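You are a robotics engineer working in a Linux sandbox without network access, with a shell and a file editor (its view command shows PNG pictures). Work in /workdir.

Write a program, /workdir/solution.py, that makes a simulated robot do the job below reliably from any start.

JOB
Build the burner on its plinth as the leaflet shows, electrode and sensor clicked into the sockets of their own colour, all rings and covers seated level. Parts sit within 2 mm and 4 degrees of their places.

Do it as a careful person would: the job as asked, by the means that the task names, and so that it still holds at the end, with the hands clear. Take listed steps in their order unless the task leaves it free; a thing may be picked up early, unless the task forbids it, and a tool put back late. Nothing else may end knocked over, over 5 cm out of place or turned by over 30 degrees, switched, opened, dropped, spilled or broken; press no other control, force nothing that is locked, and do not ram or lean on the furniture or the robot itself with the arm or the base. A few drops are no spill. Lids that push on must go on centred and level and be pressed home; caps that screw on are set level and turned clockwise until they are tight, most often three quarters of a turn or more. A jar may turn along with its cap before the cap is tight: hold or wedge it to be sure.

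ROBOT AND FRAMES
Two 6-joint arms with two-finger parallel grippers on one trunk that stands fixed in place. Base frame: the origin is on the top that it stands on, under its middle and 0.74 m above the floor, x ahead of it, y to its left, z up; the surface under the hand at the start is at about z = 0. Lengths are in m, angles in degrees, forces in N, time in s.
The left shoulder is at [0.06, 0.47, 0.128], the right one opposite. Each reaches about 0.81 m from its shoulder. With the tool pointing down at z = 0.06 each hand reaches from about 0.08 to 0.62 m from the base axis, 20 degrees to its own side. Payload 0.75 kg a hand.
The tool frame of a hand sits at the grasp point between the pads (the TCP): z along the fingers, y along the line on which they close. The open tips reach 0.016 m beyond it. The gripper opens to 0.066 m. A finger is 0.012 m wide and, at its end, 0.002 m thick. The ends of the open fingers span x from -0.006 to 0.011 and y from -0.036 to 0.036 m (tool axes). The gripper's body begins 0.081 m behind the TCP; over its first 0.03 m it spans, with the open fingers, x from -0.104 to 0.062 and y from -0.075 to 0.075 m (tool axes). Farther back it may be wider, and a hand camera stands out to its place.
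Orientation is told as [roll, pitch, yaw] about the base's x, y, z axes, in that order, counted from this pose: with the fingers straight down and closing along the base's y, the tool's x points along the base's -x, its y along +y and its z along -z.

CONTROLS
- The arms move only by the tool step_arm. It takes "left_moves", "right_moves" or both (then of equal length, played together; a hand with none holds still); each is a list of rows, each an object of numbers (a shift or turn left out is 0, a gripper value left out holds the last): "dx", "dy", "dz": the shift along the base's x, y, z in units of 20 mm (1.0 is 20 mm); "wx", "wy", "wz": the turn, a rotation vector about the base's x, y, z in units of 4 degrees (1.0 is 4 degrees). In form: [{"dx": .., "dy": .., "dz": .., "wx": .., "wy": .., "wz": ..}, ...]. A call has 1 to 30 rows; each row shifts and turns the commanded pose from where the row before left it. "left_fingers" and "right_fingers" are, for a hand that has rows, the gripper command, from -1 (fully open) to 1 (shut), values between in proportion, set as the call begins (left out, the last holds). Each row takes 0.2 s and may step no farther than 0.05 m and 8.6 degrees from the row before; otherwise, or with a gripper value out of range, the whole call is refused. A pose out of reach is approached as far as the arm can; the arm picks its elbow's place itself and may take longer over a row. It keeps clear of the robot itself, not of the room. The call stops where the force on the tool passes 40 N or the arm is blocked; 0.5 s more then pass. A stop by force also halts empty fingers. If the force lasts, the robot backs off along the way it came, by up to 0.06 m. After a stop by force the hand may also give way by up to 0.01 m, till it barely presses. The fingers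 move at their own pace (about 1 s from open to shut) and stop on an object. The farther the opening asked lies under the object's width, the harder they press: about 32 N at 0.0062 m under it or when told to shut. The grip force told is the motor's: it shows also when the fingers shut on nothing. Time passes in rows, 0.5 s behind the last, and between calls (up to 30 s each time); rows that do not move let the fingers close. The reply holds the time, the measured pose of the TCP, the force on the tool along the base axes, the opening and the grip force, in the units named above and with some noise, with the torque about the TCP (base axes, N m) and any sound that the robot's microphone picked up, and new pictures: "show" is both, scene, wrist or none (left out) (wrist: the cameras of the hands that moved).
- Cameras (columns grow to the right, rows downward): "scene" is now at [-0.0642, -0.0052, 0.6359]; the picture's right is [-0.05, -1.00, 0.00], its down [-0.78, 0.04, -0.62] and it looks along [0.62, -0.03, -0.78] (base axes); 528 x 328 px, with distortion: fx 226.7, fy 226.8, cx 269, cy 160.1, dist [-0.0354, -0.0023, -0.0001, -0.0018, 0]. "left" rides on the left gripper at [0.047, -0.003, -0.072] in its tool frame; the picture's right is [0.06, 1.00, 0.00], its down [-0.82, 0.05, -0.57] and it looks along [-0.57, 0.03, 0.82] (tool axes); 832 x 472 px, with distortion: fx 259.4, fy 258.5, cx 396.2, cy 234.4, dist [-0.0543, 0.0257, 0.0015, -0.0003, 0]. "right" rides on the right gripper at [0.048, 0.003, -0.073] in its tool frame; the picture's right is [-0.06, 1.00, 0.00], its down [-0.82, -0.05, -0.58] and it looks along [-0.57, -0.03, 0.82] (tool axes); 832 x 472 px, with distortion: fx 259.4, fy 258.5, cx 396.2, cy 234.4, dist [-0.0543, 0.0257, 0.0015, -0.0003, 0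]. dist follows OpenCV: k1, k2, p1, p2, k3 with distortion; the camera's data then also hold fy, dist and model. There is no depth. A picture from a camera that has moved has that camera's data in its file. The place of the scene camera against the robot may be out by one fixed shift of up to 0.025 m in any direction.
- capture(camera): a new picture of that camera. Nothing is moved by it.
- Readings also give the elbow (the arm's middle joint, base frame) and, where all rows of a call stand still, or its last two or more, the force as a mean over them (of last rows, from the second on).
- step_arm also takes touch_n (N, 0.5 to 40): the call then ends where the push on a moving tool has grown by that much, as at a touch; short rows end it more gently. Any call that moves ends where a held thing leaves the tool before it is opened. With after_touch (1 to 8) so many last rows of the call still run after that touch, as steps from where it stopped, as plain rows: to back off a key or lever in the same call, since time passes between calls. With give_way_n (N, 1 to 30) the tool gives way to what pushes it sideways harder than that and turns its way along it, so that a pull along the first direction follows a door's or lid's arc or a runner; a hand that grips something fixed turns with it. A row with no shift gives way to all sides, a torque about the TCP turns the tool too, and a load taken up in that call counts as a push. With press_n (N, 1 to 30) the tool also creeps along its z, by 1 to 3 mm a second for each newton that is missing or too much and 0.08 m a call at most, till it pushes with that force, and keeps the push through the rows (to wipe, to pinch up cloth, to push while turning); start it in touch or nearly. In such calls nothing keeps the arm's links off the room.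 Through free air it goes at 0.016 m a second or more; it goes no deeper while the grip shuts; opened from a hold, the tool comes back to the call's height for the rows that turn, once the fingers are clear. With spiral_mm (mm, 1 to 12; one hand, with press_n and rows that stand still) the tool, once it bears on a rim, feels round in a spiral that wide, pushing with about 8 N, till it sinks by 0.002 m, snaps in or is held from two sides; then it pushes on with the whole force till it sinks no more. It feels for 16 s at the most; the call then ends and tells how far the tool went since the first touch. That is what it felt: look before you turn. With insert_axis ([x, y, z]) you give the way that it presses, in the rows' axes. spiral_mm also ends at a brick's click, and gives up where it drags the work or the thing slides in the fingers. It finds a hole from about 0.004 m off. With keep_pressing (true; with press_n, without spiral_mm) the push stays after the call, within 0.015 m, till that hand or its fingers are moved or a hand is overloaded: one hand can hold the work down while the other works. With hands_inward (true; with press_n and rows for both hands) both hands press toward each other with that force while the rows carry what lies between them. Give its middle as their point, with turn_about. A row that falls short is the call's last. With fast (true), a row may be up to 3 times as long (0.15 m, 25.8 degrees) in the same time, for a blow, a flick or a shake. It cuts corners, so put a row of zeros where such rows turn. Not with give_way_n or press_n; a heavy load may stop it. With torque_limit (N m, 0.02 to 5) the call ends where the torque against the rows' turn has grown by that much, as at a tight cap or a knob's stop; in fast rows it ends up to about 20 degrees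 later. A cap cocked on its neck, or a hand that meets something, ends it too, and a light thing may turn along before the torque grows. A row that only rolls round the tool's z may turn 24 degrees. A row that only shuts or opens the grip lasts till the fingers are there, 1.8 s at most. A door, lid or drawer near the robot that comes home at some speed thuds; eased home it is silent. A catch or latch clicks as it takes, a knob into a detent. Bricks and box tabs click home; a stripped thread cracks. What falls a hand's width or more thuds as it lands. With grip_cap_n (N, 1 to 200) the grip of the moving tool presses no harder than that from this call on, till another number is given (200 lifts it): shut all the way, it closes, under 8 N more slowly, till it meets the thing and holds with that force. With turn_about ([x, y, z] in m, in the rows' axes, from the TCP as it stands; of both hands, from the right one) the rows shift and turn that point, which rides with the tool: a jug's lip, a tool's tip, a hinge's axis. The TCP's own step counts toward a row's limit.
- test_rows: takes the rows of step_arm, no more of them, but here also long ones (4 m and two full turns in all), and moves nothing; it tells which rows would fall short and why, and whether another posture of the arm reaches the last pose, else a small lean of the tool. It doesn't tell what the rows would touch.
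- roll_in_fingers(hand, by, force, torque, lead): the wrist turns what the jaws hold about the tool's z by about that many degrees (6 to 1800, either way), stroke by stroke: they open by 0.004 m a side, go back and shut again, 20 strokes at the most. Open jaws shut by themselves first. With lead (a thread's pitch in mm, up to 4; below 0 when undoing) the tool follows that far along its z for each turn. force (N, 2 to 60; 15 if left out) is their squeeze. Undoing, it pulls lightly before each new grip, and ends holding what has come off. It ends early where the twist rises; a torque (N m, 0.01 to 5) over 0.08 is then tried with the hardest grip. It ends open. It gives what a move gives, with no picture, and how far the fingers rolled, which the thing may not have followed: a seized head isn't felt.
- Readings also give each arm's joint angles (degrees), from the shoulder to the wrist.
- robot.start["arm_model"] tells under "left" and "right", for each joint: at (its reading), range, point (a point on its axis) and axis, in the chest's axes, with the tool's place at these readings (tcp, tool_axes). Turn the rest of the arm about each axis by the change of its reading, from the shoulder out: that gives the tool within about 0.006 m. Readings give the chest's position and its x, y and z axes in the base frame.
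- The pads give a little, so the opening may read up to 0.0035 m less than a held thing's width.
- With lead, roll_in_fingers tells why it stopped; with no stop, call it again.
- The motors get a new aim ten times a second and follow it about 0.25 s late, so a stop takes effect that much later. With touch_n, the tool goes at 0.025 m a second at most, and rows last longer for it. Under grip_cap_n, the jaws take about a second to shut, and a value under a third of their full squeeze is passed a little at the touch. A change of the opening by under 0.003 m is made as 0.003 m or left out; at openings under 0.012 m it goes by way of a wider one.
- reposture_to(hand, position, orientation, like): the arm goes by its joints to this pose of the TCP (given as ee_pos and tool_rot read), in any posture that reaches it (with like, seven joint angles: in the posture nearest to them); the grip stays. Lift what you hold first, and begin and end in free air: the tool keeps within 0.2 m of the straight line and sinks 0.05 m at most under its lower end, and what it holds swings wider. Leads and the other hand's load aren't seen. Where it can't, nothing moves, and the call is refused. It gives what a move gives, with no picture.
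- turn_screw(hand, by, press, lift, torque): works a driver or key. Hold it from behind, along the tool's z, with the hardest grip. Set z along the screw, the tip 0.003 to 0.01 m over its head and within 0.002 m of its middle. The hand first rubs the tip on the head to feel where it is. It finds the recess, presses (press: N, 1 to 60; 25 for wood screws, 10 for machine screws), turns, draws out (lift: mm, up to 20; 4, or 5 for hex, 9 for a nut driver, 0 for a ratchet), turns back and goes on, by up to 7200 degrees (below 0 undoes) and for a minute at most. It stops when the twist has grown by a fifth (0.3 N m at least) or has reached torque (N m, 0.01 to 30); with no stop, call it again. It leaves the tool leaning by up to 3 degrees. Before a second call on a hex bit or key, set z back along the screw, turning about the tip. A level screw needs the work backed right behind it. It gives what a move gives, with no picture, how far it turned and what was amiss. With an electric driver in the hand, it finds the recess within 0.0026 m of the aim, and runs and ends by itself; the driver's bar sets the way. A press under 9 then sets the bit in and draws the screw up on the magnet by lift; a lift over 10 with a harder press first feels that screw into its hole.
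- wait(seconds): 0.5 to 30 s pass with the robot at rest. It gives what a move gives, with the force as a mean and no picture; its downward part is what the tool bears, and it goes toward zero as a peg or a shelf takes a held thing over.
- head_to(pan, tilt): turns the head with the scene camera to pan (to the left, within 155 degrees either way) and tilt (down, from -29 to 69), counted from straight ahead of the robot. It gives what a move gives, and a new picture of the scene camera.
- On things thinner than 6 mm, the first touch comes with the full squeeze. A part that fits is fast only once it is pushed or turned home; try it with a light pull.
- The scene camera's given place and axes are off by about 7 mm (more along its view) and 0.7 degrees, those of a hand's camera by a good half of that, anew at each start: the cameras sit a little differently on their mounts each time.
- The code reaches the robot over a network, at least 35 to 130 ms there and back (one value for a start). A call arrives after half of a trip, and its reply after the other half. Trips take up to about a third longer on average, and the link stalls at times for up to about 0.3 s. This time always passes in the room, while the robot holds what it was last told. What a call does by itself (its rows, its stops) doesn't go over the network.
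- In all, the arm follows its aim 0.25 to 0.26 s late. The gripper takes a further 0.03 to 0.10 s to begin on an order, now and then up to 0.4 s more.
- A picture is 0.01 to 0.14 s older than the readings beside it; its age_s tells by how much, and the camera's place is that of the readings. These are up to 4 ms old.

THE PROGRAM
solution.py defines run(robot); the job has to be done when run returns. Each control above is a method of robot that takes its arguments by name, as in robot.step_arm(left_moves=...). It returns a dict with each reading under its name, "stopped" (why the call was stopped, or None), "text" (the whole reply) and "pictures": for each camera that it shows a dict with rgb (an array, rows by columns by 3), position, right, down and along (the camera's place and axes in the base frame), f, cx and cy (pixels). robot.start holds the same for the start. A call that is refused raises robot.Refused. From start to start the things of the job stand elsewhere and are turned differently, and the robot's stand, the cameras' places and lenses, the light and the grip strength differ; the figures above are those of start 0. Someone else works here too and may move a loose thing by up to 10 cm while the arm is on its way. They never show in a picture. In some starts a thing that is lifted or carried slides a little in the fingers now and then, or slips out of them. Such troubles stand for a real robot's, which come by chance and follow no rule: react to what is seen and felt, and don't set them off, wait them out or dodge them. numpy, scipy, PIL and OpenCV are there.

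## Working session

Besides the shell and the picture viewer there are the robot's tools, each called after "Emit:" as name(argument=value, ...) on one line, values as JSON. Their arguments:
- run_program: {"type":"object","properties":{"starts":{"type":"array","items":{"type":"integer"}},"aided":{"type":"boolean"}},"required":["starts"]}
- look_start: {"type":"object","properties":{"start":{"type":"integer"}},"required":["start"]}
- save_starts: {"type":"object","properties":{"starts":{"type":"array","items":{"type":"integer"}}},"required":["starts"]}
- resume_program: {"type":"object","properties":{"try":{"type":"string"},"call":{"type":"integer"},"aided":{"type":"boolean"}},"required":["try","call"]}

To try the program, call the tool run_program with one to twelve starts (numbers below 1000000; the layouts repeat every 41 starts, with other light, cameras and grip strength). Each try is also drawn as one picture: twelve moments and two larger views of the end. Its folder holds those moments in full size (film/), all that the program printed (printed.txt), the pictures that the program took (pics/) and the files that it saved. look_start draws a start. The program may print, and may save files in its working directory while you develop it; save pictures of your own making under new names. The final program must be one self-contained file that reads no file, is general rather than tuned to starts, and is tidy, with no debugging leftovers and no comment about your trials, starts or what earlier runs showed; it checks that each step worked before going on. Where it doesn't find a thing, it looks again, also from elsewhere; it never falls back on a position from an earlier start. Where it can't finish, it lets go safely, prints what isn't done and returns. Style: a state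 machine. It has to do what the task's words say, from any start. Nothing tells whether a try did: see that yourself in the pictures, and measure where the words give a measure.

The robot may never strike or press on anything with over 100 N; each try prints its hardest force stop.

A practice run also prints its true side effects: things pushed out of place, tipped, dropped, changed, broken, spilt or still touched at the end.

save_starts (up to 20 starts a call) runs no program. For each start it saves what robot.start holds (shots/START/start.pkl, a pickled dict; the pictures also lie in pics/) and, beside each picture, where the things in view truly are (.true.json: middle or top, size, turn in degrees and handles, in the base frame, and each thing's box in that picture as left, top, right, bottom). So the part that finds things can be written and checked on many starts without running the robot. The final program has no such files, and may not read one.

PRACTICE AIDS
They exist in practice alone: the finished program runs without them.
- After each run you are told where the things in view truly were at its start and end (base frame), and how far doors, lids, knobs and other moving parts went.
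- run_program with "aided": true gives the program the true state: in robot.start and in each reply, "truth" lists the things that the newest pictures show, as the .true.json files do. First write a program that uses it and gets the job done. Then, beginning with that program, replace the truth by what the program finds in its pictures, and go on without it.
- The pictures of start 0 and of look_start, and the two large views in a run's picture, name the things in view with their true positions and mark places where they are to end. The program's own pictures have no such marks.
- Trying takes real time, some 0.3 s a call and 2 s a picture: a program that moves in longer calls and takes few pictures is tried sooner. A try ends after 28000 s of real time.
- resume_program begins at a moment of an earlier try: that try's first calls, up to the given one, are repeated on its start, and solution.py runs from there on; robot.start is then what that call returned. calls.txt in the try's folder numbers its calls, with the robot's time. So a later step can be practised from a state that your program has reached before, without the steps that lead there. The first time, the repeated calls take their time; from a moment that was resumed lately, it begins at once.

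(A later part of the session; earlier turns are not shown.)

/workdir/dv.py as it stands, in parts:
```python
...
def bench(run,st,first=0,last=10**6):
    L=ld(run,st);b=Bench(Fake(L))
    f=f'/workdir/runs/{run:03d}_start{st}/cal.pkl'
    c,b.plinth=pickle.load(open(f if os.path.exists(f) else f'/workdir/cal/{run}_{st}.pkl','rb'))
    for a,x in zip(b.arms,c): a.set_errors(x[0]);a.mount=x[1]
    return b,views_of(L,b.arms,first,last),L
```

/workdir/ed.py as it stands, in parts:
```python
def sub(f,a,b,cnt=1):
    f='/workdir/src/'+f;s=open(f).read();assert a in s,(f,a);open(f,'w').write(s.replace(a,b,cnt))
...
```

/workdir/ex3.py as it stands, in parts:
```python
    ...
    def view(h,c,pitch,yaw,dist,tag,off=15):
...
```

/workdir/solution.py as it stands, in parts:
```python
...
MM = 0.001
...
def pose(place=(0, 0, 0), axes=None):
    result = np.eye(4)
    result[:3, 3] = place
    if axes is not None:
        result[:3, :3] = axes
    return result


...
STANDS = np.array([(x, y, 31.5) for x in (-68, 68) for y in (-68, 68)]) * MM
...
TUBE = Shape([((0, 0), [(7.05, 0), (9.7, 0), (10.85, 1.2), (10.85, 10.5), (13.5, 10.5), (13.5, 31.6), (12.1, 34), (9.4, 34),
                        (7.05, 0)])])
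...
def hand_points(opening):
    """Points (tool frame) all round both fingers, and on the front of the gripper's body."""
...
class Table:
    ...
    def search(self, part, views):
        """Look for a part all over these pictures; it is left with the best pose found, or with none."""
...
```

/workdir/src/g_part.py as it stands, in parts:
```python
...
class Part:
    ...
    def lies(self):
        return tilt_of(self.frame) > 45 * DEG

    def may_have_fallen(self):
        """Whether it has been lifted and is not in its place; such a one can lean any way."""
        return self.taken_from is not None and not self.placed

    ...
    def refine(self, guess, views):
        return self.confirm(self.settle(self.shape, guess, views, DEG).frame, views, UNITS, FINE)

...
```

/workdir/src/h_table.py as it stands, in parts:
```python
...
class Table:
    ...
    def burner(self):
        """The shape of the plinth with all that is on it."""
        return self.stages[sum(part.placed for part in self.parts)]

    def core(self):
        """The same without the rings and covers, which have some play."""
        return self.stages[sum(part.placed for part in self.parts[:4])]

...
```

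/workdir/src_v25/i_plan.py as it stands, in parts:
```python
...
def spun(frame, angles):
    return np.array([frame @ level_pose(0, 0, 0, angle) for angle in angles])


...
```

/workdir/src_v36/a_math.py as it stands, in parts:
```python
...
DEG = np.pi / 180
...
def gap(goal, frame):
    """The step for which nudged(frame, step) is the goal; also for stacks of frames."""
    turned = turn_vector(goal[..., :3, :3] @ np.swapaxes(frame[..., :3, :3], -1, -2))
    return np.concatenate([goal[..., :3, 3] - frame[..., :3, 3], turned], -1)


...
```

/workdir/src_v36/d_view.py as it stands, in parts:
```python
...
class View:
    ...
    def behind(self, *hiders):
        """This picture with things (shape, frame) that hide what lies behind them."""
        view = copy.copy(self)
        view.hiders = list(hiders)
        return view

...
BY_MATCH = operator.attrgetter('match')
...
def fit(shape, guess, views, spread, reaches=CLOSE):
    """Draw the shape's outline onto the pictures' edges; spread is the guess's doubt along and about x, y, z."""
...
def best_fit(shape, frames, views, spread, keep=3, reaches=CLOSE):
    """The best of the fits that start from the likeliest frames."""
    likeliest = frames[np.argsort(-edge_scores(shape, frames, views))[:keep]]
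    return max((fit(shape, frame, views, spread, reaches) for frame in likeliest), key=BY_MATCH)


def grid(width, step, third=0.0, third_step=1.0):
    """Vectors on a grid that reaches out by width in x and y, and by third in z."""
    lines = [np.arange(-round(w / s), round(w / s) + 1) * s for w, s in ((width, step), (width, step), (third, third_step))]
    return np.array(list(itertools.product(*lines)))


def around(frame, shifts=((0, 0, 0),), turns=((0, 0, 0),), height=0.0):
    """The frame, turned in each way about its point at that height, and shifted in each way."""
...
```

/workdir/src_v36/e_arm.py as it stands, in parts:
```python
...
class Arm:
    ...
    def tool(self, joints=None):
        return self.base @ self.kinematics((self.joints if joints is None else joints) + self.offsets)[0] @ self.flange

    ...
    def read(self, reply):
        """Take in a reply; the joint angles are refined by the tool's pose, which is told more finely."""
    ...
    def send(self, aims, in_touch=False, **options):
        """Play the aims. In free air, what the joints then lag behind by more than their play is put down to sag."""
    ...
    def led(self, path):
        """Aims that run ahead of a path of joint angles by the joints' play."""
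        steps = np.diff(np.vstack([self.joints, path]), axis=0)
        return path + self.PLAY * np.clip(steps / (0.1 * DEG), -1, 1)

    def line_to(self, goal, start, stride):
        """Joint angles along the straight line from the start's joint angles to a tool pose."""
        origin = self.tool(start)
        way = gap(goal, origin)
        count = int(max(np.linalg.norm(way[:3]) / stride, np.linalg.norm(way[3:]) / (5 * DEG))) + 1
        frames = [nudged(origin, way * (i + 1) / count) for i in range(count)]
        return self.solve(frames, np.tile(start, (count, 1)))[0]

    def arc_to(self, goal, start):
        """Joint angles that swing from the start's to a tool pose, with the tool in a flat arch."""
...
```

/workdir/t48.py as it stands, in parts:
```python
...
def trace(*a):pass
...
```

```bash
cd /workdir && sed -n 1500,1904p solution.py
```

```text
    def __init__(self, arm, part, grip):
        self.arm, self.part = arm, part
        pad = pose(PAD)
        miss = gap(inverse(arm.tool()) @ part.frame @ grip @ pad, pad)
        not_centred_by_fingers = miss * (1, 0, 1, 0, 1, 0)
        frame = nudged(pad, not_centred_by_fingers) @ inverse(grip @ pad)
        middle = carry(frame, UP * part.grip_point[2]) - PAD
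        swung_into_line = turn(UP * middle[0] / middle[1]) if part.by_wall else None
        self.frame = self.gripped = pose(PAD, swung_into_line) @ pose(-PAD) @ frame

    def holds(self):
        return -4 * MM < self.arm.opening - self.part.width < 3 * MM

    def check(self):
        if not self.holds():
            raise Trouble('it is not between the fingers')

    def place(self):
        return self.arm.tool() @ self.frame

    def tool_for(self, frame):
        return frame @ inverse(self.frame)

    def slips(self):
        """The motions that it may have made between the fingers, with x level, y across the pads and z down."""
        tips, swings, offsets = (range(-8, 9, 2), range(-4, 5, 2), [0]) if self.part.by_wall else ([0], [0], range(-3, 4))
        turns = np.array(list(itertools.product(tips, range(-15, 16, 3), swings))) * DEG
        shifts = np.array(list(itertools.product(offsets, [0], range(-8, 11)))) * MM
        return around(np.eye(4), shifts, turns)

    def oddness(self, slips):
        """By how much each slip has to fit better to be believed; held across its middle, a part mostly just slides."""
        size = np.abs(gap(slips, np.eye(4))) @ (np.array([0.1, 0, 0.005, 0.03, 0.03, 0.03]) / UNITS)
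        return 0.08 + 0 * size if self.part.by_wall else 0.06 + np.minimum(size, 0.22)

    def measure(self, view):
        """Measure how it sits in the fingers."""
        self.check()
        tool, shape = self.arm.tool(view.joints), self.part.shape
        level = pose(PAD, turn([0, np.arctan2(-tool[2, 0], -tool[2, 2]), 0]))
        views, gripped, slips = [view.seen_from(tool @ level)], inverse(level) @ self.gripped, self.slips()
        spread = UNITS * ((0.6, 0.6, 0.6, 2, 2, 2) if self.part.by_wall else (0.15, 0.3, 1.5, 0.5, 0.4, 0.5))
        likeliest = slips[np.argsort(self.oddness(slips) - edge_scores(shape, slips @ gripped, views))[:8]]
        seen, *slid = (fit(shape, slip @ gripped, views, spread) for slip in (np.eye(4), *likeliest))
        gains = [other.match - seen.match - self.oddness(other.frame @ inverse(gripped)) for other in slid]
        seen = slid[np.argmax(gains)] if max(gains) > 0 else seen
        self.frame = level @ seen.frame
        if max(gains) > 0 or tilt_of(self.place()) > 45 * DEG:
            self.gripped = self.frame


class Job:
    """The state machine: each state is a method that returns the next one, or raises Trouble."""

    MOST_SETBACKS = 10
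    MARGINS = (12 * MM, 0.0)

    def __init__(self, robot):
        self.robot = robot
        self.bench = Bench(robot)
        self.table = Table(self.bench)
        self.calibrated = False
        self.part = self.arm = self.hold = None
        self.plinth = self.seat = None
        self.setbacks = 0

    def run(self):
        state = self.calibrate
        while state:
            try:
                state = state()
            except (Trouble, self.robot.Refused) as trouble:
                following = self.once_more(trouble, self.survey if self.calibrated else self.calibrate)
                state = {self.give_up: self.finish, self.finish: None}.get(state, following)
        missing = [part.name for part in self.table.parts if not part.placed]
        if self.bench.ear.latched < len(SOCKETS):
            missing.append('latching both pins')
        print('Not done: ' + ', '.join(missing) if missing else 'The burner is built.')

    def once_more(self, trouble, state):
        """Count a setback, and go on with that state unless there have been too many."""
        print(f'{self.part.name if self.part else "setting up"}: {trouble}')
        self.setbacks += 1
        return state if self.setbacks <= self.MOST_SETBACKS else self.give_up

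    # ---- finding things

    def calibrate(self):
        self.bench.calibrate()
        self.table.assign_sockets()
        self.calibrated = True
        return self.survey

    def survey(self):
        """Find the plinth and, unless a part is in hand, all that is still loose."""
        bench, table = self.bench, self.table
        if self.hold and not self.hold.holds():
            self.hold = None
        if self.hold and bench.ear.latched > len(table.set_pins()):
            return self.release
        views = []
        for arm in sorted(bench.arms, key=lambda arm: arm is not self.arm):
            bench.park(arm)
        for arm in bench.arms:
            if not (self.hold and arm is self.arm):
                views += bench.survey(arm, 0.0)
                if self.setbacks > 1:
                    views += bench.survey(arm, 0.035 * (-1) ** self.setbacks)
        table.find_plinth(views)
        if self.hold:
            return self.bring
        table.find_fixtures(views)
        table.search_all(views)
        return self.choose

    def choose(self):
        self.plinth = self.bench.plinth
        if self.bench.ear.latched < len(self.table.set_pins()):
            return self.latch
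        part = self.part = self.table.next_part()
        if part is None:
            return self.finish
        if part.frame is None:
            part.not_at.clear()
            raise Trouble('it was not found')
        self.seat = pose(part.seat)
        on_seat = part.maybe_on_seat and np.linalg.norm(self.offset(part.frame)[:3]) < 4 * MM
        return self.verify if on_seat else self.inspect

    def inspect(self):
        """Measure from close by how the part lies."""
        part, table = self.part, self.table
        place = part.middle()
        part.not_at.append(place)
        self.arm, floors = plan_grasps(table, part)[0][0], table.floors(part, place)
        views = table.cluttered(self.bench.look_round(self.arm, place, 5 if part.may_have_fallen() else 2))
        seen = part.rummage(place, floors, views) if part.may_have_fallen() else part.examine(place, floors, views, 9 * MM)
        part.frame = seen.frame
        if seen.match < part.least_match() - 0.005 * self.setbacks:
            raise Trouble('it is not where it was seen')
        part.not_at.pop()
        part.usual_match = seen.match
        return self.grasp

    # ---- taking a part

    def pick_grasp(self, part, plans):
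        """The best of the plans that the robot can get to, trying one arm before the other."""
        for arm, margin in itertools.product(sorted(self.bench.arms, key=lambda arm: arm is not plans[0][0]), self.MARGINS):
            for _, grip, opening in [plan for plan in plans if plan[0] is arm][:25]:
                self.bench.make_way(arm)
                goal = part.frame @ grip
                above = part.backed_off(goal)
                if arm.allows(shifted(above, UP * 0.04), above, goal, margin=margin):
                    self.arm = arm
                    return arm, grip, opening
        raise Trouble('it is out of reach')

    def grasp(self):
        part = self.part
        arm, grip, opening = self.pick_grasp(part, plan_grasps(self.table, part))
        above = part.backed_off(part.frame @ grip)
        arm.swing(shifted(above, UP * 0.04), **arm.fingers(opening))
        views = [arm.look()]
        arm.glide(above, 6 * MM)
        views = self.table.cluttered(views + [arm.look()])
        seen = part.follow(views)
        last = fit(part.shape, seen.frame, views[1:], [0.3 * MM] * 3 + [0.3 * DEG] * 3, FINE)
        if seen.match < part.least_match() - 0.03 or last.match < 0.14:
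            raise Trouble('it was moved')
        part.frame = seen.frame
        goal, depth_slack = part.frame @ grip, max(1.8 * MM, 0 if part.lies() else 0.08 * part.shape.height)
        part.tried_tools.append(goal)
        self.reach_round(goal, part.backed_off(goal), depth_slack)
        hold = Hold(arm, part, grip)
        arm.grip(0)
        if not hold.holds():
            arm.grip(opening)
            arm.glide(above)
            hold.check()
        self.hold, part.taken_from = hold, part.frame
        part.not_at.clear()
        return self.lift

    def reach_round(self, goal, above, depth_slack=1.8 * MM):
        """Bring the open fingers down round the part; if they end too far off, draw back and aim anew."""
        arm, miss = self.arm, np.zeros(3)
        for leniency in (1, 1.25, 1.5, 1.75):
            arm.glide(shifted(above, miss), 6 * MM)
            arm.glide(shifted(goal, miss + UP * MM), 5 * MM)
            landing = gap(goal, arm.tool())[:3]
            if landing[2] > -6 * MM:
                arm.hover(np.eye(4), goal[2, 3])
                if np.hypot(*gap(goal, arm.tool())[:2]) > 1.7 * MM:
                    arm.ease_shoulder()
                    arm.steer(goal, np.eye(4), 6 * DEG)
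            error = gap(goal, arm.tool())
            if np.hypot(*error[:2]) < 2 * MM * leniency and abs(error[2]) < depth_slack * leniency:
                return
            miss = miss + 0.6 * landing.clip(-3 * MM, 3 * MM)
        arm.glide(above, 6 * MM)
        raise Trouble('the fingers do not get round it')

    def lift(self):
        arm = self.arm
        start = arm.tool()
        arm.glide(shifted(start, UP * 0.015), 4 * MM, in_touch=True)
        if arm.opening > 4 * MM and not self.hold.holds():
            arm.glide(start, 4 * MM, in_touch=True)
            arm.grip(arm.opening + 8 * MM)
            self.hold = None
            raise Trouble('the grip is wrong')
        self.hold.check()
        lowest = carry(self.part.frame, self.part.shape.points)[:, 2].min()
        arm.glide(shifted(start, UP * (self.table.travel_height() - lowest)))
        self.hold.measure(arm.look())
        return self.bring

    # ---- setting it in its place

    def target(self, height):
        """The part's pose straight over its seat, with its foot at that height."""
        return self.plinth @ shifted(self.seat, UP * (height - self.seat[2, 3]))

    def offset(self, frame):
        """A pose of the part against its seat, in the plinth's axes."""
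        return gap(inverse(self.plinth) @ frame, self.seat)

    def measure_plinth(self, views, place):
        """Measure the plinth in these pictures, in which the part is at that place."""
        views = [view.behind((self.part.shape, place), (self.table.burner(), self.plinth)) for view in views]
        seen = best_fit(self.table.core(), around(self.plinth, grid(5 * MM, MM)), views, [3 * MM, 3 * MM, MM] + [0.5 * DEG] * 3, 2)
        if seen.match < 0.25:
            raise Trouble('the plinth was moved')
        self.plinth = seen.frame
        self.bench.plinth = level_pose(*seen.frame[:2, 3], 0, yaw_of(seen.frame))

    def look_at_both(self):
        view = self.arm.look()
        self.hold.measure(view.behind((self.table.burner(), self.plinth)))
        self.measure_plinth([view], self.hold.place())

    def bring(self):
        arm, part, hold = self.arm, self.part, self.hold
        self.bench.make_way(arm)
        self.plinth = self.bench.plinth
        for margin, self.seat in itertools.product(self.MARGINS, plan_seats(self.table, part, arm, hold.frame)[:60:3]):
            above = hold.tool_for(self.target(self.table.travel_height()))
            if arm.allows(above, hold.tool_for(self.target(part.seat[2])), margin=margin):
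                arm.swing(above)
                part.maybe_on_seat = True
                self.look_at_both()
                return self.align
        raise Trouble('its place is out of reach')

    def steer(self, height):
        self.arm.steer(self.target(height), self.hold.frame, (1.2 if self.part.shape is HEAD else 6) * DEG)

    def align(self):
        """Come down to just over the part's place, and centre it there."""
        arm, part, hold = self.arm, self.part, self.hold
        entering = arm.solve(hold.tool_for(self.target(part.entry)), arm.joints)[0]
        for height in (30 * MM, 17 * MM):
            arm.glide(arm.tool(arm.dipped(hold.frame, part.clear + height, entering)), 6 * MM)
        arm.hover(hold.frame, self.target(part.clear + 6 * MM)[2, 3])
        arm.ease_shoulder()
        self.look_at_both()
        for _ in range(2):
            self.steer(part.entry)
            expected = self.offset(hold.place())
            self.look_at_both()
            if np.linalg.norm((self.offset(hold.place()) - expected)[:2]) < 0.6 * MM:
                break
        return self.insert

    def insert(self):
        """Lower the part onto its seat, stirring it where it hangs on the way."""
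        arm, part, hold = self.arm, self.part, self.hold
        if part.shape is HEAD:
            arm.slide(self.target(part.entry), hold.frame, self.target(part.seat[2])[2, 3])
        gave_way = True
        for _ in range(4):
            arm.sink(hold.frame, self.target(part.seat[2] - 3 * MM)[2, 3])
            self.look_at_both()
            if part.is_down(self.offset(hold.place()), 0.8 * MM):
                return self.centre
            if not gave_way:
                break
            gave_way = arm.stir()
        return self.withdraw

    def centre(self):
        """Centre a ring or a cover within its play."""
        offset = self.offset(self.hold.place())
        if self.part.loose and np.hypot(*offset[:2]) > 0.8 * MM:
            self.arm.ease_shoulder()
            self.steer(self.part.seat[2] + offset[2])
        return self.release

    def withdraw(self):
        """The part did not go home: lift it off for another try from another side."""
        arm, part, hold = self.arm, self.part, self.hold
        part.tried_tools.append(hold.tool_for(self.plinth @ self.seat))
        arm.relax()
        arm.glide(shifted(arm.tool(), UP * (part.clear + 0.02 - hold.place()[2, 3])), 4 * MM, in_touch=True)
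        arm.glide(shifted(arm.tool(), UP * (self.table.travel_height() - hold.place()[2, 3])))
        self.look_at_both()
        return self.once_more('it does not go home', self.bring)

    def let_go(self):
        arm = self.arm
        arm.relax()
        arm.grip(Room(self.table, self.part).openings(arm.tool()[None], self.part.width)[0][0])
        self.hold = None
        arm.rise(8 * MM)
        arm.glide(self.part.backed_off(arm.tool()), 6 * MM)

    def release(self):
        self.let_go()
        return self.verify

    def verify(self):
        """Measure where the part has come to sit; if that is not good enough, it is taken again."""
        part, seat = self.part, self.plinth @ self.seat
        views = self.bench.look_round(self.arm, part.middle(seat))
        self.measure_plinth(views, seat)
        views = [view.behind((self.table.burner(), self.plinth)) for view in views]
        jolts = around(self.plinth @ self.seat, grid(3 * MM, 1.5 * MM, 3 * MM, 1.5 * MM), grid(6 * DEG, 3 * DEG))
        guess = best_fit(part.shape, jolts, views, [2 * MM] * 3 + [3 * DEG] * 3).frame
        seen = part.confirm(guess, views, UNITS, FINE, expected=True)
        offset = self.offset(seen.frame)
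        level = fit(part.shape, self.plinth @ shifted(self.seat, offset[:3]), views, [MM] * 3 + [0.2 * DEG] * 3)
        aside = np.hypot(*self.offset(level.frame)[:2])
        part.frame = seen.frame
        if seen.match < max(part.least_match(), 0.45 * part.usual_match):
            part.maybe_on_seat = False
            raise Trouble('it is not on its seat')
        only_stood_up = not np.allclose(self.seat[:3, 3], part.seat)
        if only_stood_up:
            return self.grasp
        sits_well = part.is_down(offset) and offset[2] > -1.7 * MM and aside < (1.5 + 0.1 * self.setbacks) * MM
        if part.shape is not PIN and not sits_well:
            return self.once_more('it does not sit well', self.grasp)
        part.placed = True
        if part.shape is not PIN:
            self.setbacks = 0
        return self.choose

    def latch(self):
        """Press the pins in the sockets, the newest first, till all are heard to be latched."""
        pins = self.table.set_pins()
        for pin in reversed(pins):
            if self.bench.ear.latched < len(pins):
                self.click(pin)
        if self.bench.ear.latched >= len(pins):
            self.setbacks = 0
            return self.choose
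        if self.part is not pins[-1]:
            raise Trouble('a pin has come unlatched')
        self.part.placed = False
        return self.once_more('it does not click', self.inspect)

    def click(self, pin):
        """Take a pin by its tip, bear on its shoulder and press till its latch is heard."""
        ear, latched = self.bench.ear, self.bench.ear.latched
        pin.frame = self.plinth @ pose(pin.seat + UP * 1.3 * MM)
        arm, grip, opening = self.pick_grasp(pin, plan_presses(self.table, pin))
        goal = pin.frame @ grip
        arm.swing(shifted(goal, UP * 0.04), **arm.fingers(opening))
        self.reach_round(goal, shifted(goal, UP * 0.02))
        arm.ease_shoulder()
        arm.steer(goal, np.eye(4), 6 * DEG)
        arm.grip(0)
        latched = min(latched, ear.latched)
        for _ in range(12):
            if ear.latched > latched or arm.force[2] > 30:
                break
            arm.press(3.5)
        arm.relax()
        arm.grip(opening)
        arm.rise(0.02)

    # ---- ending

    def give_up(self):
        """Put a part that is still in hand back where it was taken."""
        arm, hold = self.arm, self.hold
        if hold and hold.holds():
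            self.bench.park(arm)
            for height in (self.table.travel_height(), 0.04, 0.025):
                arm.swing(hold.tool_for(shifted(hold.part.taken_from, UP * height)))
            arm.hover(hold.frame, hold.part.taken_from[2, 3] + 0.015)
            arm.steer(shifted(hold.part.taken_from, UP * 5 * MM), hold.frame, 6 * DEG)
            arm.dip(hold.frame, hold.part.taken_from[2, 3] - 2 * MM)
            self.let_go()
        return self.finish

    def finish(self):
        for arm in sorted(self.bench.arms, key=lambda arm: arm is not self.arm):
            self.bench.park(arm)


def run(robot):
    Job(robot).run()
```

```bash
cd /workdir && cat > /tmp/chk.py <<'E'
import ast,collections,re
src=open('solution.py').read();t=ast.parse(src)
names=collections.Counter()
for n in ast.walk(t):
    if isinstance(n,ast.Name) and isinstance(n.ctx,ast.Load): names[n.id]+=1
    if isinstance(n,ast.Attribute) and isinstance(n.ctx,ast.Load): names[n.attr]+=1
for n in ast.walk(t):
    if isinstance(n,(ast.FunctionDef,ast.ClassDef)) and not names[n.name] and not n.name.startswith('__'): print('unused def',n.name)
    if isinstance(n,ast.Attribute) and isinstance(n.ctx,ast.Store) and not names[n.attr]: print('unused attr',n.attr,n.lineno)
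    if isinstance(n,(ast.Import,ast.ImportFrom)):
        for a in n.names:
            if not names[(a.asname or a.name)]: print('unused import',a.name)
for n in t.body:
    if isinstance(n,ast.Assign):
        for x in ast.walk(n):
            if isinstance(x,ast.Name) and isinstance(x.ctx,ast.Store) and not names[x.id]: print('unused global',x.id)
for f in ast.walk(t):
    if isinstance(f,ast.FunctionDef):
        loads={x.id for x in ast.walk(f) if isinstance(x,ast.Name) and isinstance(x.ctx,ast.Load)}
        st={x.id for x in ast.walk(f) if isinstance(x,ast.Name) and isinstance(x.ctx,ast.Store)}|{a.arg for a in f.args.args}
        u=st-loads-{'_','self'}
        if u: print('unused local',f.name,u)
for i,l in enumerate(src.splitlines(),1):
    if len(l)>124: print(i,len(l),l.strip()[:70])
print([l for l in src.splitlines() if re.search(r'print\(|open\(|import ',l)])
E
python3 /tmp/chk.py; cat ed.py; grep -n "trace" src/e_arm.py; grep -n -B2 -A3 "def swing" src/e_arm.py
```

```text
214 126 BRASS_RING = Shape([((0, 0), [(48.2, 1.3), (49.5, 0), (60, 0), (60, 12
215 129 BLACK_RING = Shape([((0, 0), [(42.75, 0), (46.4, 0), (46.4, 6), (62.5,
219 126 HEAD_RIM = ((0, 0), [(43.3, 0), (50, 0), (50, 6), (60, 6), (60, 16), (
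221 127 HEAD_EYELETS = [(socket, [(5.6, 8.9), (11.6, 8.9), (11.6, 14.9), (7.1,
495 133 contrasts = [np.linalg.norm(colours - np.roll(colours, (int(reach * np
873 130 return max((fit(shape, frame, views, [0.01, 0.01, doubt, 100 * doubt *
964 128 seen = best_fit(shape, around(np.eye(4), grid(14 * MM, 1.4 * MM, 18 * 
1076 129 return np.vstack([spun(pose(place), spins) for place in (STANDS if sel
1258 132 self.boards = [cv2.convexHull(contour) for contour in cv2.findContours
1317 132 return part.refine(self.bench.plinth @ pose(part.seat), [view.behind((
1328 136 for floors, region, odds in (((0, 12), free & ~plinth, 1), ((32, 45, 6
1417 129 fingers, body = (points @ tools[:, :3, :3].transpose(0, 2, 1) + tools[
1732 131 seen = best_fit(self.table.core(), around(self.plinth, grid(5 * MM, MM
['import collections', 'import copy', 'import functools', 'import itertools', 'import operator', 'import re', 'import cv2', 'import numpy as np', 'from scipy.linalg import eigh', 'from scipy.optimize import least_squares', 'from scipy.spatial.transform import Rotation', "        print('Not done: ' + ', '.join(missing) if missing else 'The burner is built.')", '        print(f\'{self.part.name if self.part else "setting up"}: {trouble}\')']
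def sub(f,a,b,cnt=1):
    f='/workdir/src/'+f;s=open(f).read();assert a in s,(f,a);open(f,'w').write(s.replace(a,b,cnt))
def between(f,a,b,new):
    f='/workdir/src/'+f;s=open(f).read();i=s.index(a);j=s.index(b,i) if b else len(s);open(f,'w').write(s[:i]+new+s[j:])
18:        trace('heard', re.findall(r'heard:.*', reply['text']), self.latched) if 'heard' in reply['text'] else None
138:                trace('!!', reply['stopped'], [line[:200] for line in reply['text'].split('\n') if 'reach' in line])
180:        trace('swing', self.side, fmt(gap(goal, self.tool())), 'q', np.round(self.joints / DEG))
191:        trace('allows', text) if 'fall short' in text else None
218:        trace('hover', round(((self.tool() @ carried)[2, 3] - height) / MM, 1), _, 'drag', round(self.drag / DEG, 2))
226:        trace_history = []
230:            trace_history.append(round(float((self.joints - before)[1] / DEG), 2))
233:        trace('sink', trace_history, self.force)
237:        trace_history = []
240:            trace_history.append((round((now - height) / MM), round(float(np.hypot(*gap(goal, self.tool() @ carried)[:2]) / MM), 1)))
250:        trace('slide', *trace_history)
265:                trace('stir', index, round(float((self.joints - start)[1] / DEG), 2))
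267:        trace('stir failed', round(float((self.joints - start)[1] / DEG), 2))
279:        trace_history = []
284:            trace_history.append((round(float(np.linalg.norm(error[:3]) * 0.6), 1), round(float(np.linalg.norm(error[3:])), 1)))
290:            trace_history.append(''.join(map(str, np.flatnonzero(step))))
293:        trace('steer', *trace_history, fmt(error / weights))
319:        trace('grip', width, self.opening)
326:        trace_view(view)
176-        return self.send(self.led(self.line_to(goal, self.joints, stride)), **options)
177-
178:    def swing(self, goal, **options):
179-        reply = self.send(self.led(self.arc_to(goal, self.joints)), **options)
180-        trace('swing', self.side, fmt(gap(goal, self.tool())), 'q', np.round(self.joints / DEG))
181-        return reply
```

```bash
cd /workdir && cp -r src src_v37 && cat > /tmp/e.py <<'E'
from ed import *
import glob
s=open('/workdir/src/a_math.py').read()
doc='''"""Builds the burner on its plinth: electrode, sensor, tube, head, brass ring, black ring, crown and cover.

The job is a state machine (class Job, at the end of this file):

    calibrate -> survey -> choose -> inspect -> grasp -> lift -> bring -> align -> insert -> centre -> release -> verify
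                             ^ |                                                                                   |
                             | +--> latch (the pins), finish (nothing is left)                                     |
                             +-------------------------------------------------------------------------------------+

Things are found by fitting models of their edges to the pictures. The arms are first trued on the plinth, and a part is
centred over its place from pictures that show both. Each state checks its outcome and raises Trouble if it is amiss; the
table is then surveyed anew. After too many setbacks the part in hand is put back, and what isn't done is printed.
"""

'''
open('/workdir/src/a_math.py','w').write(doc+s)
sub('e_arm.py','''        reply = self.send(self.led(self.arc_to(goal, self.joints)), **options)
        trace('swing', self.side, fmt(gap(goal, self.tool())), 'q', np.round(self.joints / DEG))
        return reply
''','''        self.send(self.led(self.arc_to(goal, self.joints)), **options)
        trace('swing', self.side, fmt(gap(goal, self.tool())), 'q', np.round(self.joints / DEG))
''')
sub('e_arm.py','        return self.send(self.led(self.line_to(goal, self.joints, stride)), **options)','        self.send(self.led(self.line_to(goal, self.joints, stride)), **options)')
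E
grep -n "= arm.swing\|= arm.glide\|return arm.swing\|return arm.glide\|= self.arm.glide\|= self.arm.swing\|(arm.swing\|(arm.glide" src/*.py; PYTHONPATH=. python3 /tmp/e.py; grep -n "contrasts = \|doubt, 100\|self.boards = \[cv2\|return part.refine(self.bench\|for floors, region, odds\|fingers, body = (p\|seen = best_fit(self.table.core\|seen = best_fit(shape, around(np.eye\|return np.vstack(\[spun" src/*.py; tail -3 src/c_parts.py; head -3 src/d_view.py
```

```text
src/d_view.py:245:        contrasts = [np.linalg.norm(colours - np.roll(colours, (int(reach * np.cos(way)), int(reach * np.sin(way))), (0, 1)), axis=2)
src/f_bench.py:8:    return max((fit(shape, frame, views, [0.01, 0.01, doubt, 100 * doubt * DEG, 100 * doubt * DEG, 3 * DEG]) for frame in frames),
src/f_bench.py:101:        seen = best_fit(shape, around(np.eye(4), grid(14 * MM, 1.4 * MM, 18 * MM, 2 * MM)), views, [0.01] * 3 + [0.3 * DEG] * 3)
src/g_part.py:43:        return np.vstack([spun(pose(place), spins) for place in (STANDS if self.shape is TUBE and self.lies() else [self.seat])])
src/h_table.py:67:        self.boards = [cv2.convexHull(contour) for contour in cv2.findContours(green, cv2.RETR_EXTERNAL, cv2.CHAIN_APPROX_SIMPLE)[0]
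src/h_table.py:127:        return part.refine(self.bench.plinth @ pose(part.seat), [view.behind((self.burner(), self.bench.plinth)) for view in views])
src/h_table.py:138:        for floors, region, odds in (((0, 12), free & ~plinth, 1), ((32, 45, 60), free & plinth, 1 if part.may_have_fallen() else 0.7)):
src/i_plan.py:21:        fingers, body = (points @ tools[:, :3, :3].transpose(0, 2, 1) + tools[:, None, :3, 3] for points in hand_points(opening))
src/j_job.py:248:        seen = best_fit(self.table.core(), around(self.plinth, grid(5 * MM, MM)), views, [3 * MM, 3 * MM, MM] + [0.5 * DEG] * 3, 2)
                fingers += [(x, side * (opening / MM / 2 + y), 16 - back) for side in (1, -1)]
    body = itertools.product(np.linspace(-104, 62, 7), np.linspace(-75, 75, 7), [-76])
    return np.array(fingers) * MM, np.array(list(body) + [(65, 0, -62)]) * MM

# ---------------------------------------------------------------- pictures
```

```bash
cd /workdir && cat > /tmp/e.py <<'E'
from ed import *
s=open('/workdir/src/d_view.py').read()
open('/workdir/src/d_view.py','w').write('\n'+s)
sub('d_view.py','''        contrasts = [np.linalg.norm(colours - np.roll(colours, (int(reach * np.cos(way)), int(reach * np.sin(way))), (0, 1)), axis=2)
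                     for way in ways]
''','''        shifts = [(int(reach * np.cos(way)), int(reach * np.sin(way))) for way in ways]
        contrasts = [np.linalg.norm(colours - np.roll(colours, shift, (0, 1)), axis=2) for shift in shifts]
''')
sub('f_bench.py','''    return max((fit(shape, frame, views, [0.01, 0.01, doubt, 100 * doubt * DEG, 100 * doubt * DEG, 3 * DEG]) for frame in frames),
               key=BY_MATCH)
''','''    spread = [0.01, 0.01, doubt, 100 * doubt * DEG, 100 * doubt * DEG, 3 * DEG]
    return max((fit(shape, frame, views, spread) for frame in frames), key=BY_MATCH)
''')
sub('f_bench.py','''        seen = best_fit(shape, around(np.eye(4), grid(14 * MM, 1.4 * MM, 18 * MM, 2 * MM)), views, [0.01] * 3 + [0.3 * DEG] * 3)
''','''        jolts = around(np.eye(4), grid(14 * MM, 1.4 * MM, 18 * MM, 2 * MM))
        seen = best_fit(shape, jolts, views, [0.01] * 3 + [0.3 * DEG] * 3)
''')
sub('g_part.py','''        return np.vstack([spun(pose(place), spins) for place in (STANDS if self.shape is TUBE and self.lies() else [self.seat])])
''','''        places = STANDS if self.shape is TUBE and self.lies() else [self.seat]
        return np.vstack([spun(pose(place), spins) for place in places])
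''')
sub('h_table.py','''        self.boards = [cv2.convexHull(contour) for contour in cv2.findContours(green, cv2.RETR_EXTERNAL, cv2.CHAIN_APPROX_SIMPLE)[0]
                       if cv2.contourArea(contour) * self.chart.step ** 2 > 0.01]
''','''        patches = cv2.findContours(green, cv2.RETR_EXTERNAL, cv2.CHAIN_APPROX_SIMPLE)[0]
        self.boards = [cv2.convexHull(patch) for patch in patches if cv2.contourArea(patch) * self.chart.step ** 2 > 0.01]
''')
sub('h_table.py','''        return part.refine(self.bench.plinth @ pose(part.seat), [view.behind((self.burner(), self.bench.plinth)) for view in views])
''','''        plinth = self.bench.plinth
        return part.refine(plinth @ pose(part.seat), [view.behind((self.burner(), plinth)) for view in views])
''')
sub('h_table.py','''        for floors, region, odds in (((0, 12), free & ~plinth, 1), ((32, 45, 60), free & plinth, 1 if part.may_have_fallen() else 0.7)):
''','''        for floors, region, odds in (((0, 12), free & ~plinth, 1),
                                     ((32, 45, 60), free & plinth, 1 if part.may_have_fallen() else 0.7)):
''')
sub('i_plan.py','''        fingers, body = (points @ tools[:, :3, :3].transpose(0, 2, 1) + tools[:, None, :3, 3] for points in hand_points(opening))
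''','''        axes, places = tools[:, :3, :3].transpose(0, 2, 1), tools[:, None, :3, 3]
        fingers, body = (points @ axes + places for points in hand_points(opening))
''')
sub('j_job.py','''        seen = best_fit(self.table.core(), around(self.plinth, grid(5 * MM, MM)), views, [3 * MM, 3 * MM, MM] + [0.5 * DEG] * 3, 2)
''','''        jolts = around(self.plinth, grid(5 * MM, MM))
        seen = best_fit(self.table.core(), jolts, views, [3 * MM, 3 * MM, MM] + [0.5 * DEG] * 3, 2)
''')
E
PYTHONPATH=. python3 /tmp/e.py && python3 build.py final && python3 /tmp/chk.py; diff -r src src_v37 | head -120; head -16 solution.py
```

```text
1924 lines
228 126 BRASS_RING = Shape([((0, 0), [(48.2, 1.3), (49.5, 0), (60, 0), (60, 12
229 129 BLACK_RING = Shape([((0, 0), [(42.75, 0), (46.4, 0), (46.4, 6), (62.5,
233 126 HEAD_RIM = ((0, 0), [(43.3, 0), (50, 0), (50, 6), (60, 6), (60, 16), (
235 127 HEAD_EYELETS = [(socket, [(5.6, 8.9), (11.6, 8.9), (11.6, 14.9), (7.1,
['import collections', 'import copy', 'import functools', 'import itertools', 'import operator', 'import re', 'import cv2', 'import numpy as np', 'from scipy.linalg import eigh', 'from scipy.optimize import least_squares', 'from scipy.spatial.transform import Rotation', "        print('Not done: ' + ', '.join(missing) if missing else 'The burner is built.')", '        print(f\'{self.part.name if self.part else "setting up"}: {trouble}\')']
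diff -r src/a_math.py src_v37/a_math.py
1,14d0
< """Builds the burner on its plinth: electrode, sensor, tube, head, brass ring, black ring, crown and cover.
< 
< The job is a state machine (class Job, at the end of this file):
< 
<     calibrate -> survey -> choose -> inspect -> grasp -> lift -> bring -> align -> insert -> centre -> release -> verify
<                              ^ |                                                                                   |
<                              | +--> latch (the pins), finish (nothing is left)                                     |
<                              +-------------------------------------------------------------------------------------+
< 
< Things are found by fitting models of their edges to the pictures. The arms are first trued on the plinth, and a part is
< centred over its place from pictures that show both. Each state checks its outcome and raises Trouble if it is amiss; the
< table is then surveyed anew. After too many setbacks the part in hand is put back, and what isn't done is printed.
< """
< 
diff -r src/d_view.py src_v37/d_view.py
2d1
< 
246,247c245,246
<         shifts = [(int(reach * np.cos(way)), int(reach * np.sin(way))) for way in ways]
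<         contrasts = [np.linalg.norm(colours - np.roll(colours, shift, (0, 1)), axis=2) for shift in shifts]
---
>         contrasts = [np.linalg.norm(colours - np.roll(colours, (int(reach * np.cos(way)), int(reach * np.sin(way))), (0, 1)), axis=2)
>                      for way in ways]
diff -r src/e_arm.py src_v37/e_arm.py
176c176
<         self.send(self.led(self.line_to(goal, self.joints, stride)), **options)
---
>         return self.send(self.led(self.line_to(goal, self.joints, stride)), **options)
179c179
<         self.send(self.led(self.arc_to(goal, self.joints)), **options)
---
>         reply = self.send(self.led(self.arc_to(goal, self.joints)), **options)
180a181
>         return reply
diff -r src/f_bench.py src_v37/f_bench.py
8,9c8,9
<     spread = [0.01, 0.01, doubt, 100 * doubt * DEG, 100 * doubt * DEG, 3 * DEG]
<     return max((fit(shape, frame, views, spread) for frame in frames), key=BY_MATCH)
---
>     return max((fit(shape, frame, views, [0.01, 0.01, doubt, 100 * doubt * DEG, 100 * doubt * DEG, 3 * DEG]) for frame in frames),
>                key=BY_MATCH)
101,102c101
<         jolts = around(np.eye(4), grid(14 * MM, 1.4 * MM, 18 * MM, 2 * MM))
<         seen = best_fit(shape, jolts, views, [0.01] * 3 + [0.3 * DEG] * 3)
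---
>         seen = best_fit(shape, around(np.eye(4), grid(14 * MM, 1.4 * MM, 18 * MM, 2 * MM)), views, [0.01] * 3 + [0.3 * DEG] * 3)
diff -r src/g_part.py src_v37/g_part.py
43,44c43
<         places = STANDS if self.shape is TUBE and self.lies() else [self.seat]
<         return np.vstack([spun(pose(place), spins) for place in places])
---
>         return np.vstack([spun(pose(place), spins) for place in (STANDS if self.shape is TUBE and self.lies() else [self.seat])])
diff -r src/h_table.py src_v37/h_table.py
67,68c67,68
<         patches = cv2.findContours(green, cv2.RETR_EXTERNAL, cv2.CHAIN_APPROX_SIMPLE)[0]
<         self.boards = [cv2.convexHull(patch) for patch in patches if cv2.contourArea(patch) * self.chart.step ** 2 > 0.01]
---
>         self.boards = [cv2.convexHull(contour) for contour in cv2.findContours(green, cv2.RETR_EXTERNAL, cv2.CHAIN_APPROX_SIMPLE)[0]
>                        if cv2.contourArea(contour) * self.chart.step ** 2 > 0.01]
127,128c127
<         plinth = self.bench.plinth
<         return part.refine(plinth @ pose(part.seat), [view.behind((self.burner(), plinth)) for view in views])
---
>         return part.refine(self.bench.plinth @ pose(part.seat), [view.behind((self.burner(), self.bench.plinth)) for view in views])
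139,140c138
<         for floors, region, odds in (((0, 12), free & ~plinth, 1),
<                                      ((32, 45, 60), free & plinth, 1 if part.may_have_fallen() else 0.7)):
---
>         for floors, region, odds in (((0, 12), free & ~plinth, 1), ((32, 45, 60), free & plinth, 1 if part.may_have_fallen() else 0.7)):
diff -r src/i_plan.py src_v37/i_plan.py
21,22c21
<         axes, places = tools[:, :3, :3].transpose(0, 2, 1), tools[:, None, :3, 3]
<         fingers, body = (points @ axes + places for points in hand_points(opening))
---
>         fingers, body = (points @ tools[:, :3, :3].transpose(0, 2, 1) + tools[:, None, :3, 3] for points in hand_points(opening))
diff -r src/j_job.py src_v37/j_job.py
248,249c248
<         jolts = around(self.plinth, grid(5 * MM, MM))
<         seen = best_fit(self.table.core(), jolts, views, [3 * MM, 3 * MM, MM] + [0.5 * DEG] * 3, 2)
---
>         seen = best_fit(self.table.core(), around(self.plinth, grid(5 * MM, MM)), views, [3 * MM, 3 * MM, MM] + [0.5 * DEG] * 3, 2)
"""Builds the burner on its plinth: electrode, sensor, tube, head, brass ring, black ring, crown and cover.

The job is a state machine (class Job, at the end of this file):

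    calibrate -> survey -> choose -> inspect -> grasp -> lift -> bring -> align -> insert -> centre -> release -> verify
                             ^ |                                                                                   |
                             | +--> latch (the pins), finish (nothing is left)                                     |
                             +-------------------------------------------------------------------------------------+

Things are found by fitting models of their edges to the pictures. The arms are first trued on the plinth, and a part is
centred over its place from pictures that show both. Each state checks its outcome and raises Trouble if it is amiss; the
table is then surveyed anew. After too many setbacks the part in hand is put back, and what isn't done is printed.
"""

import collections
import copy
```

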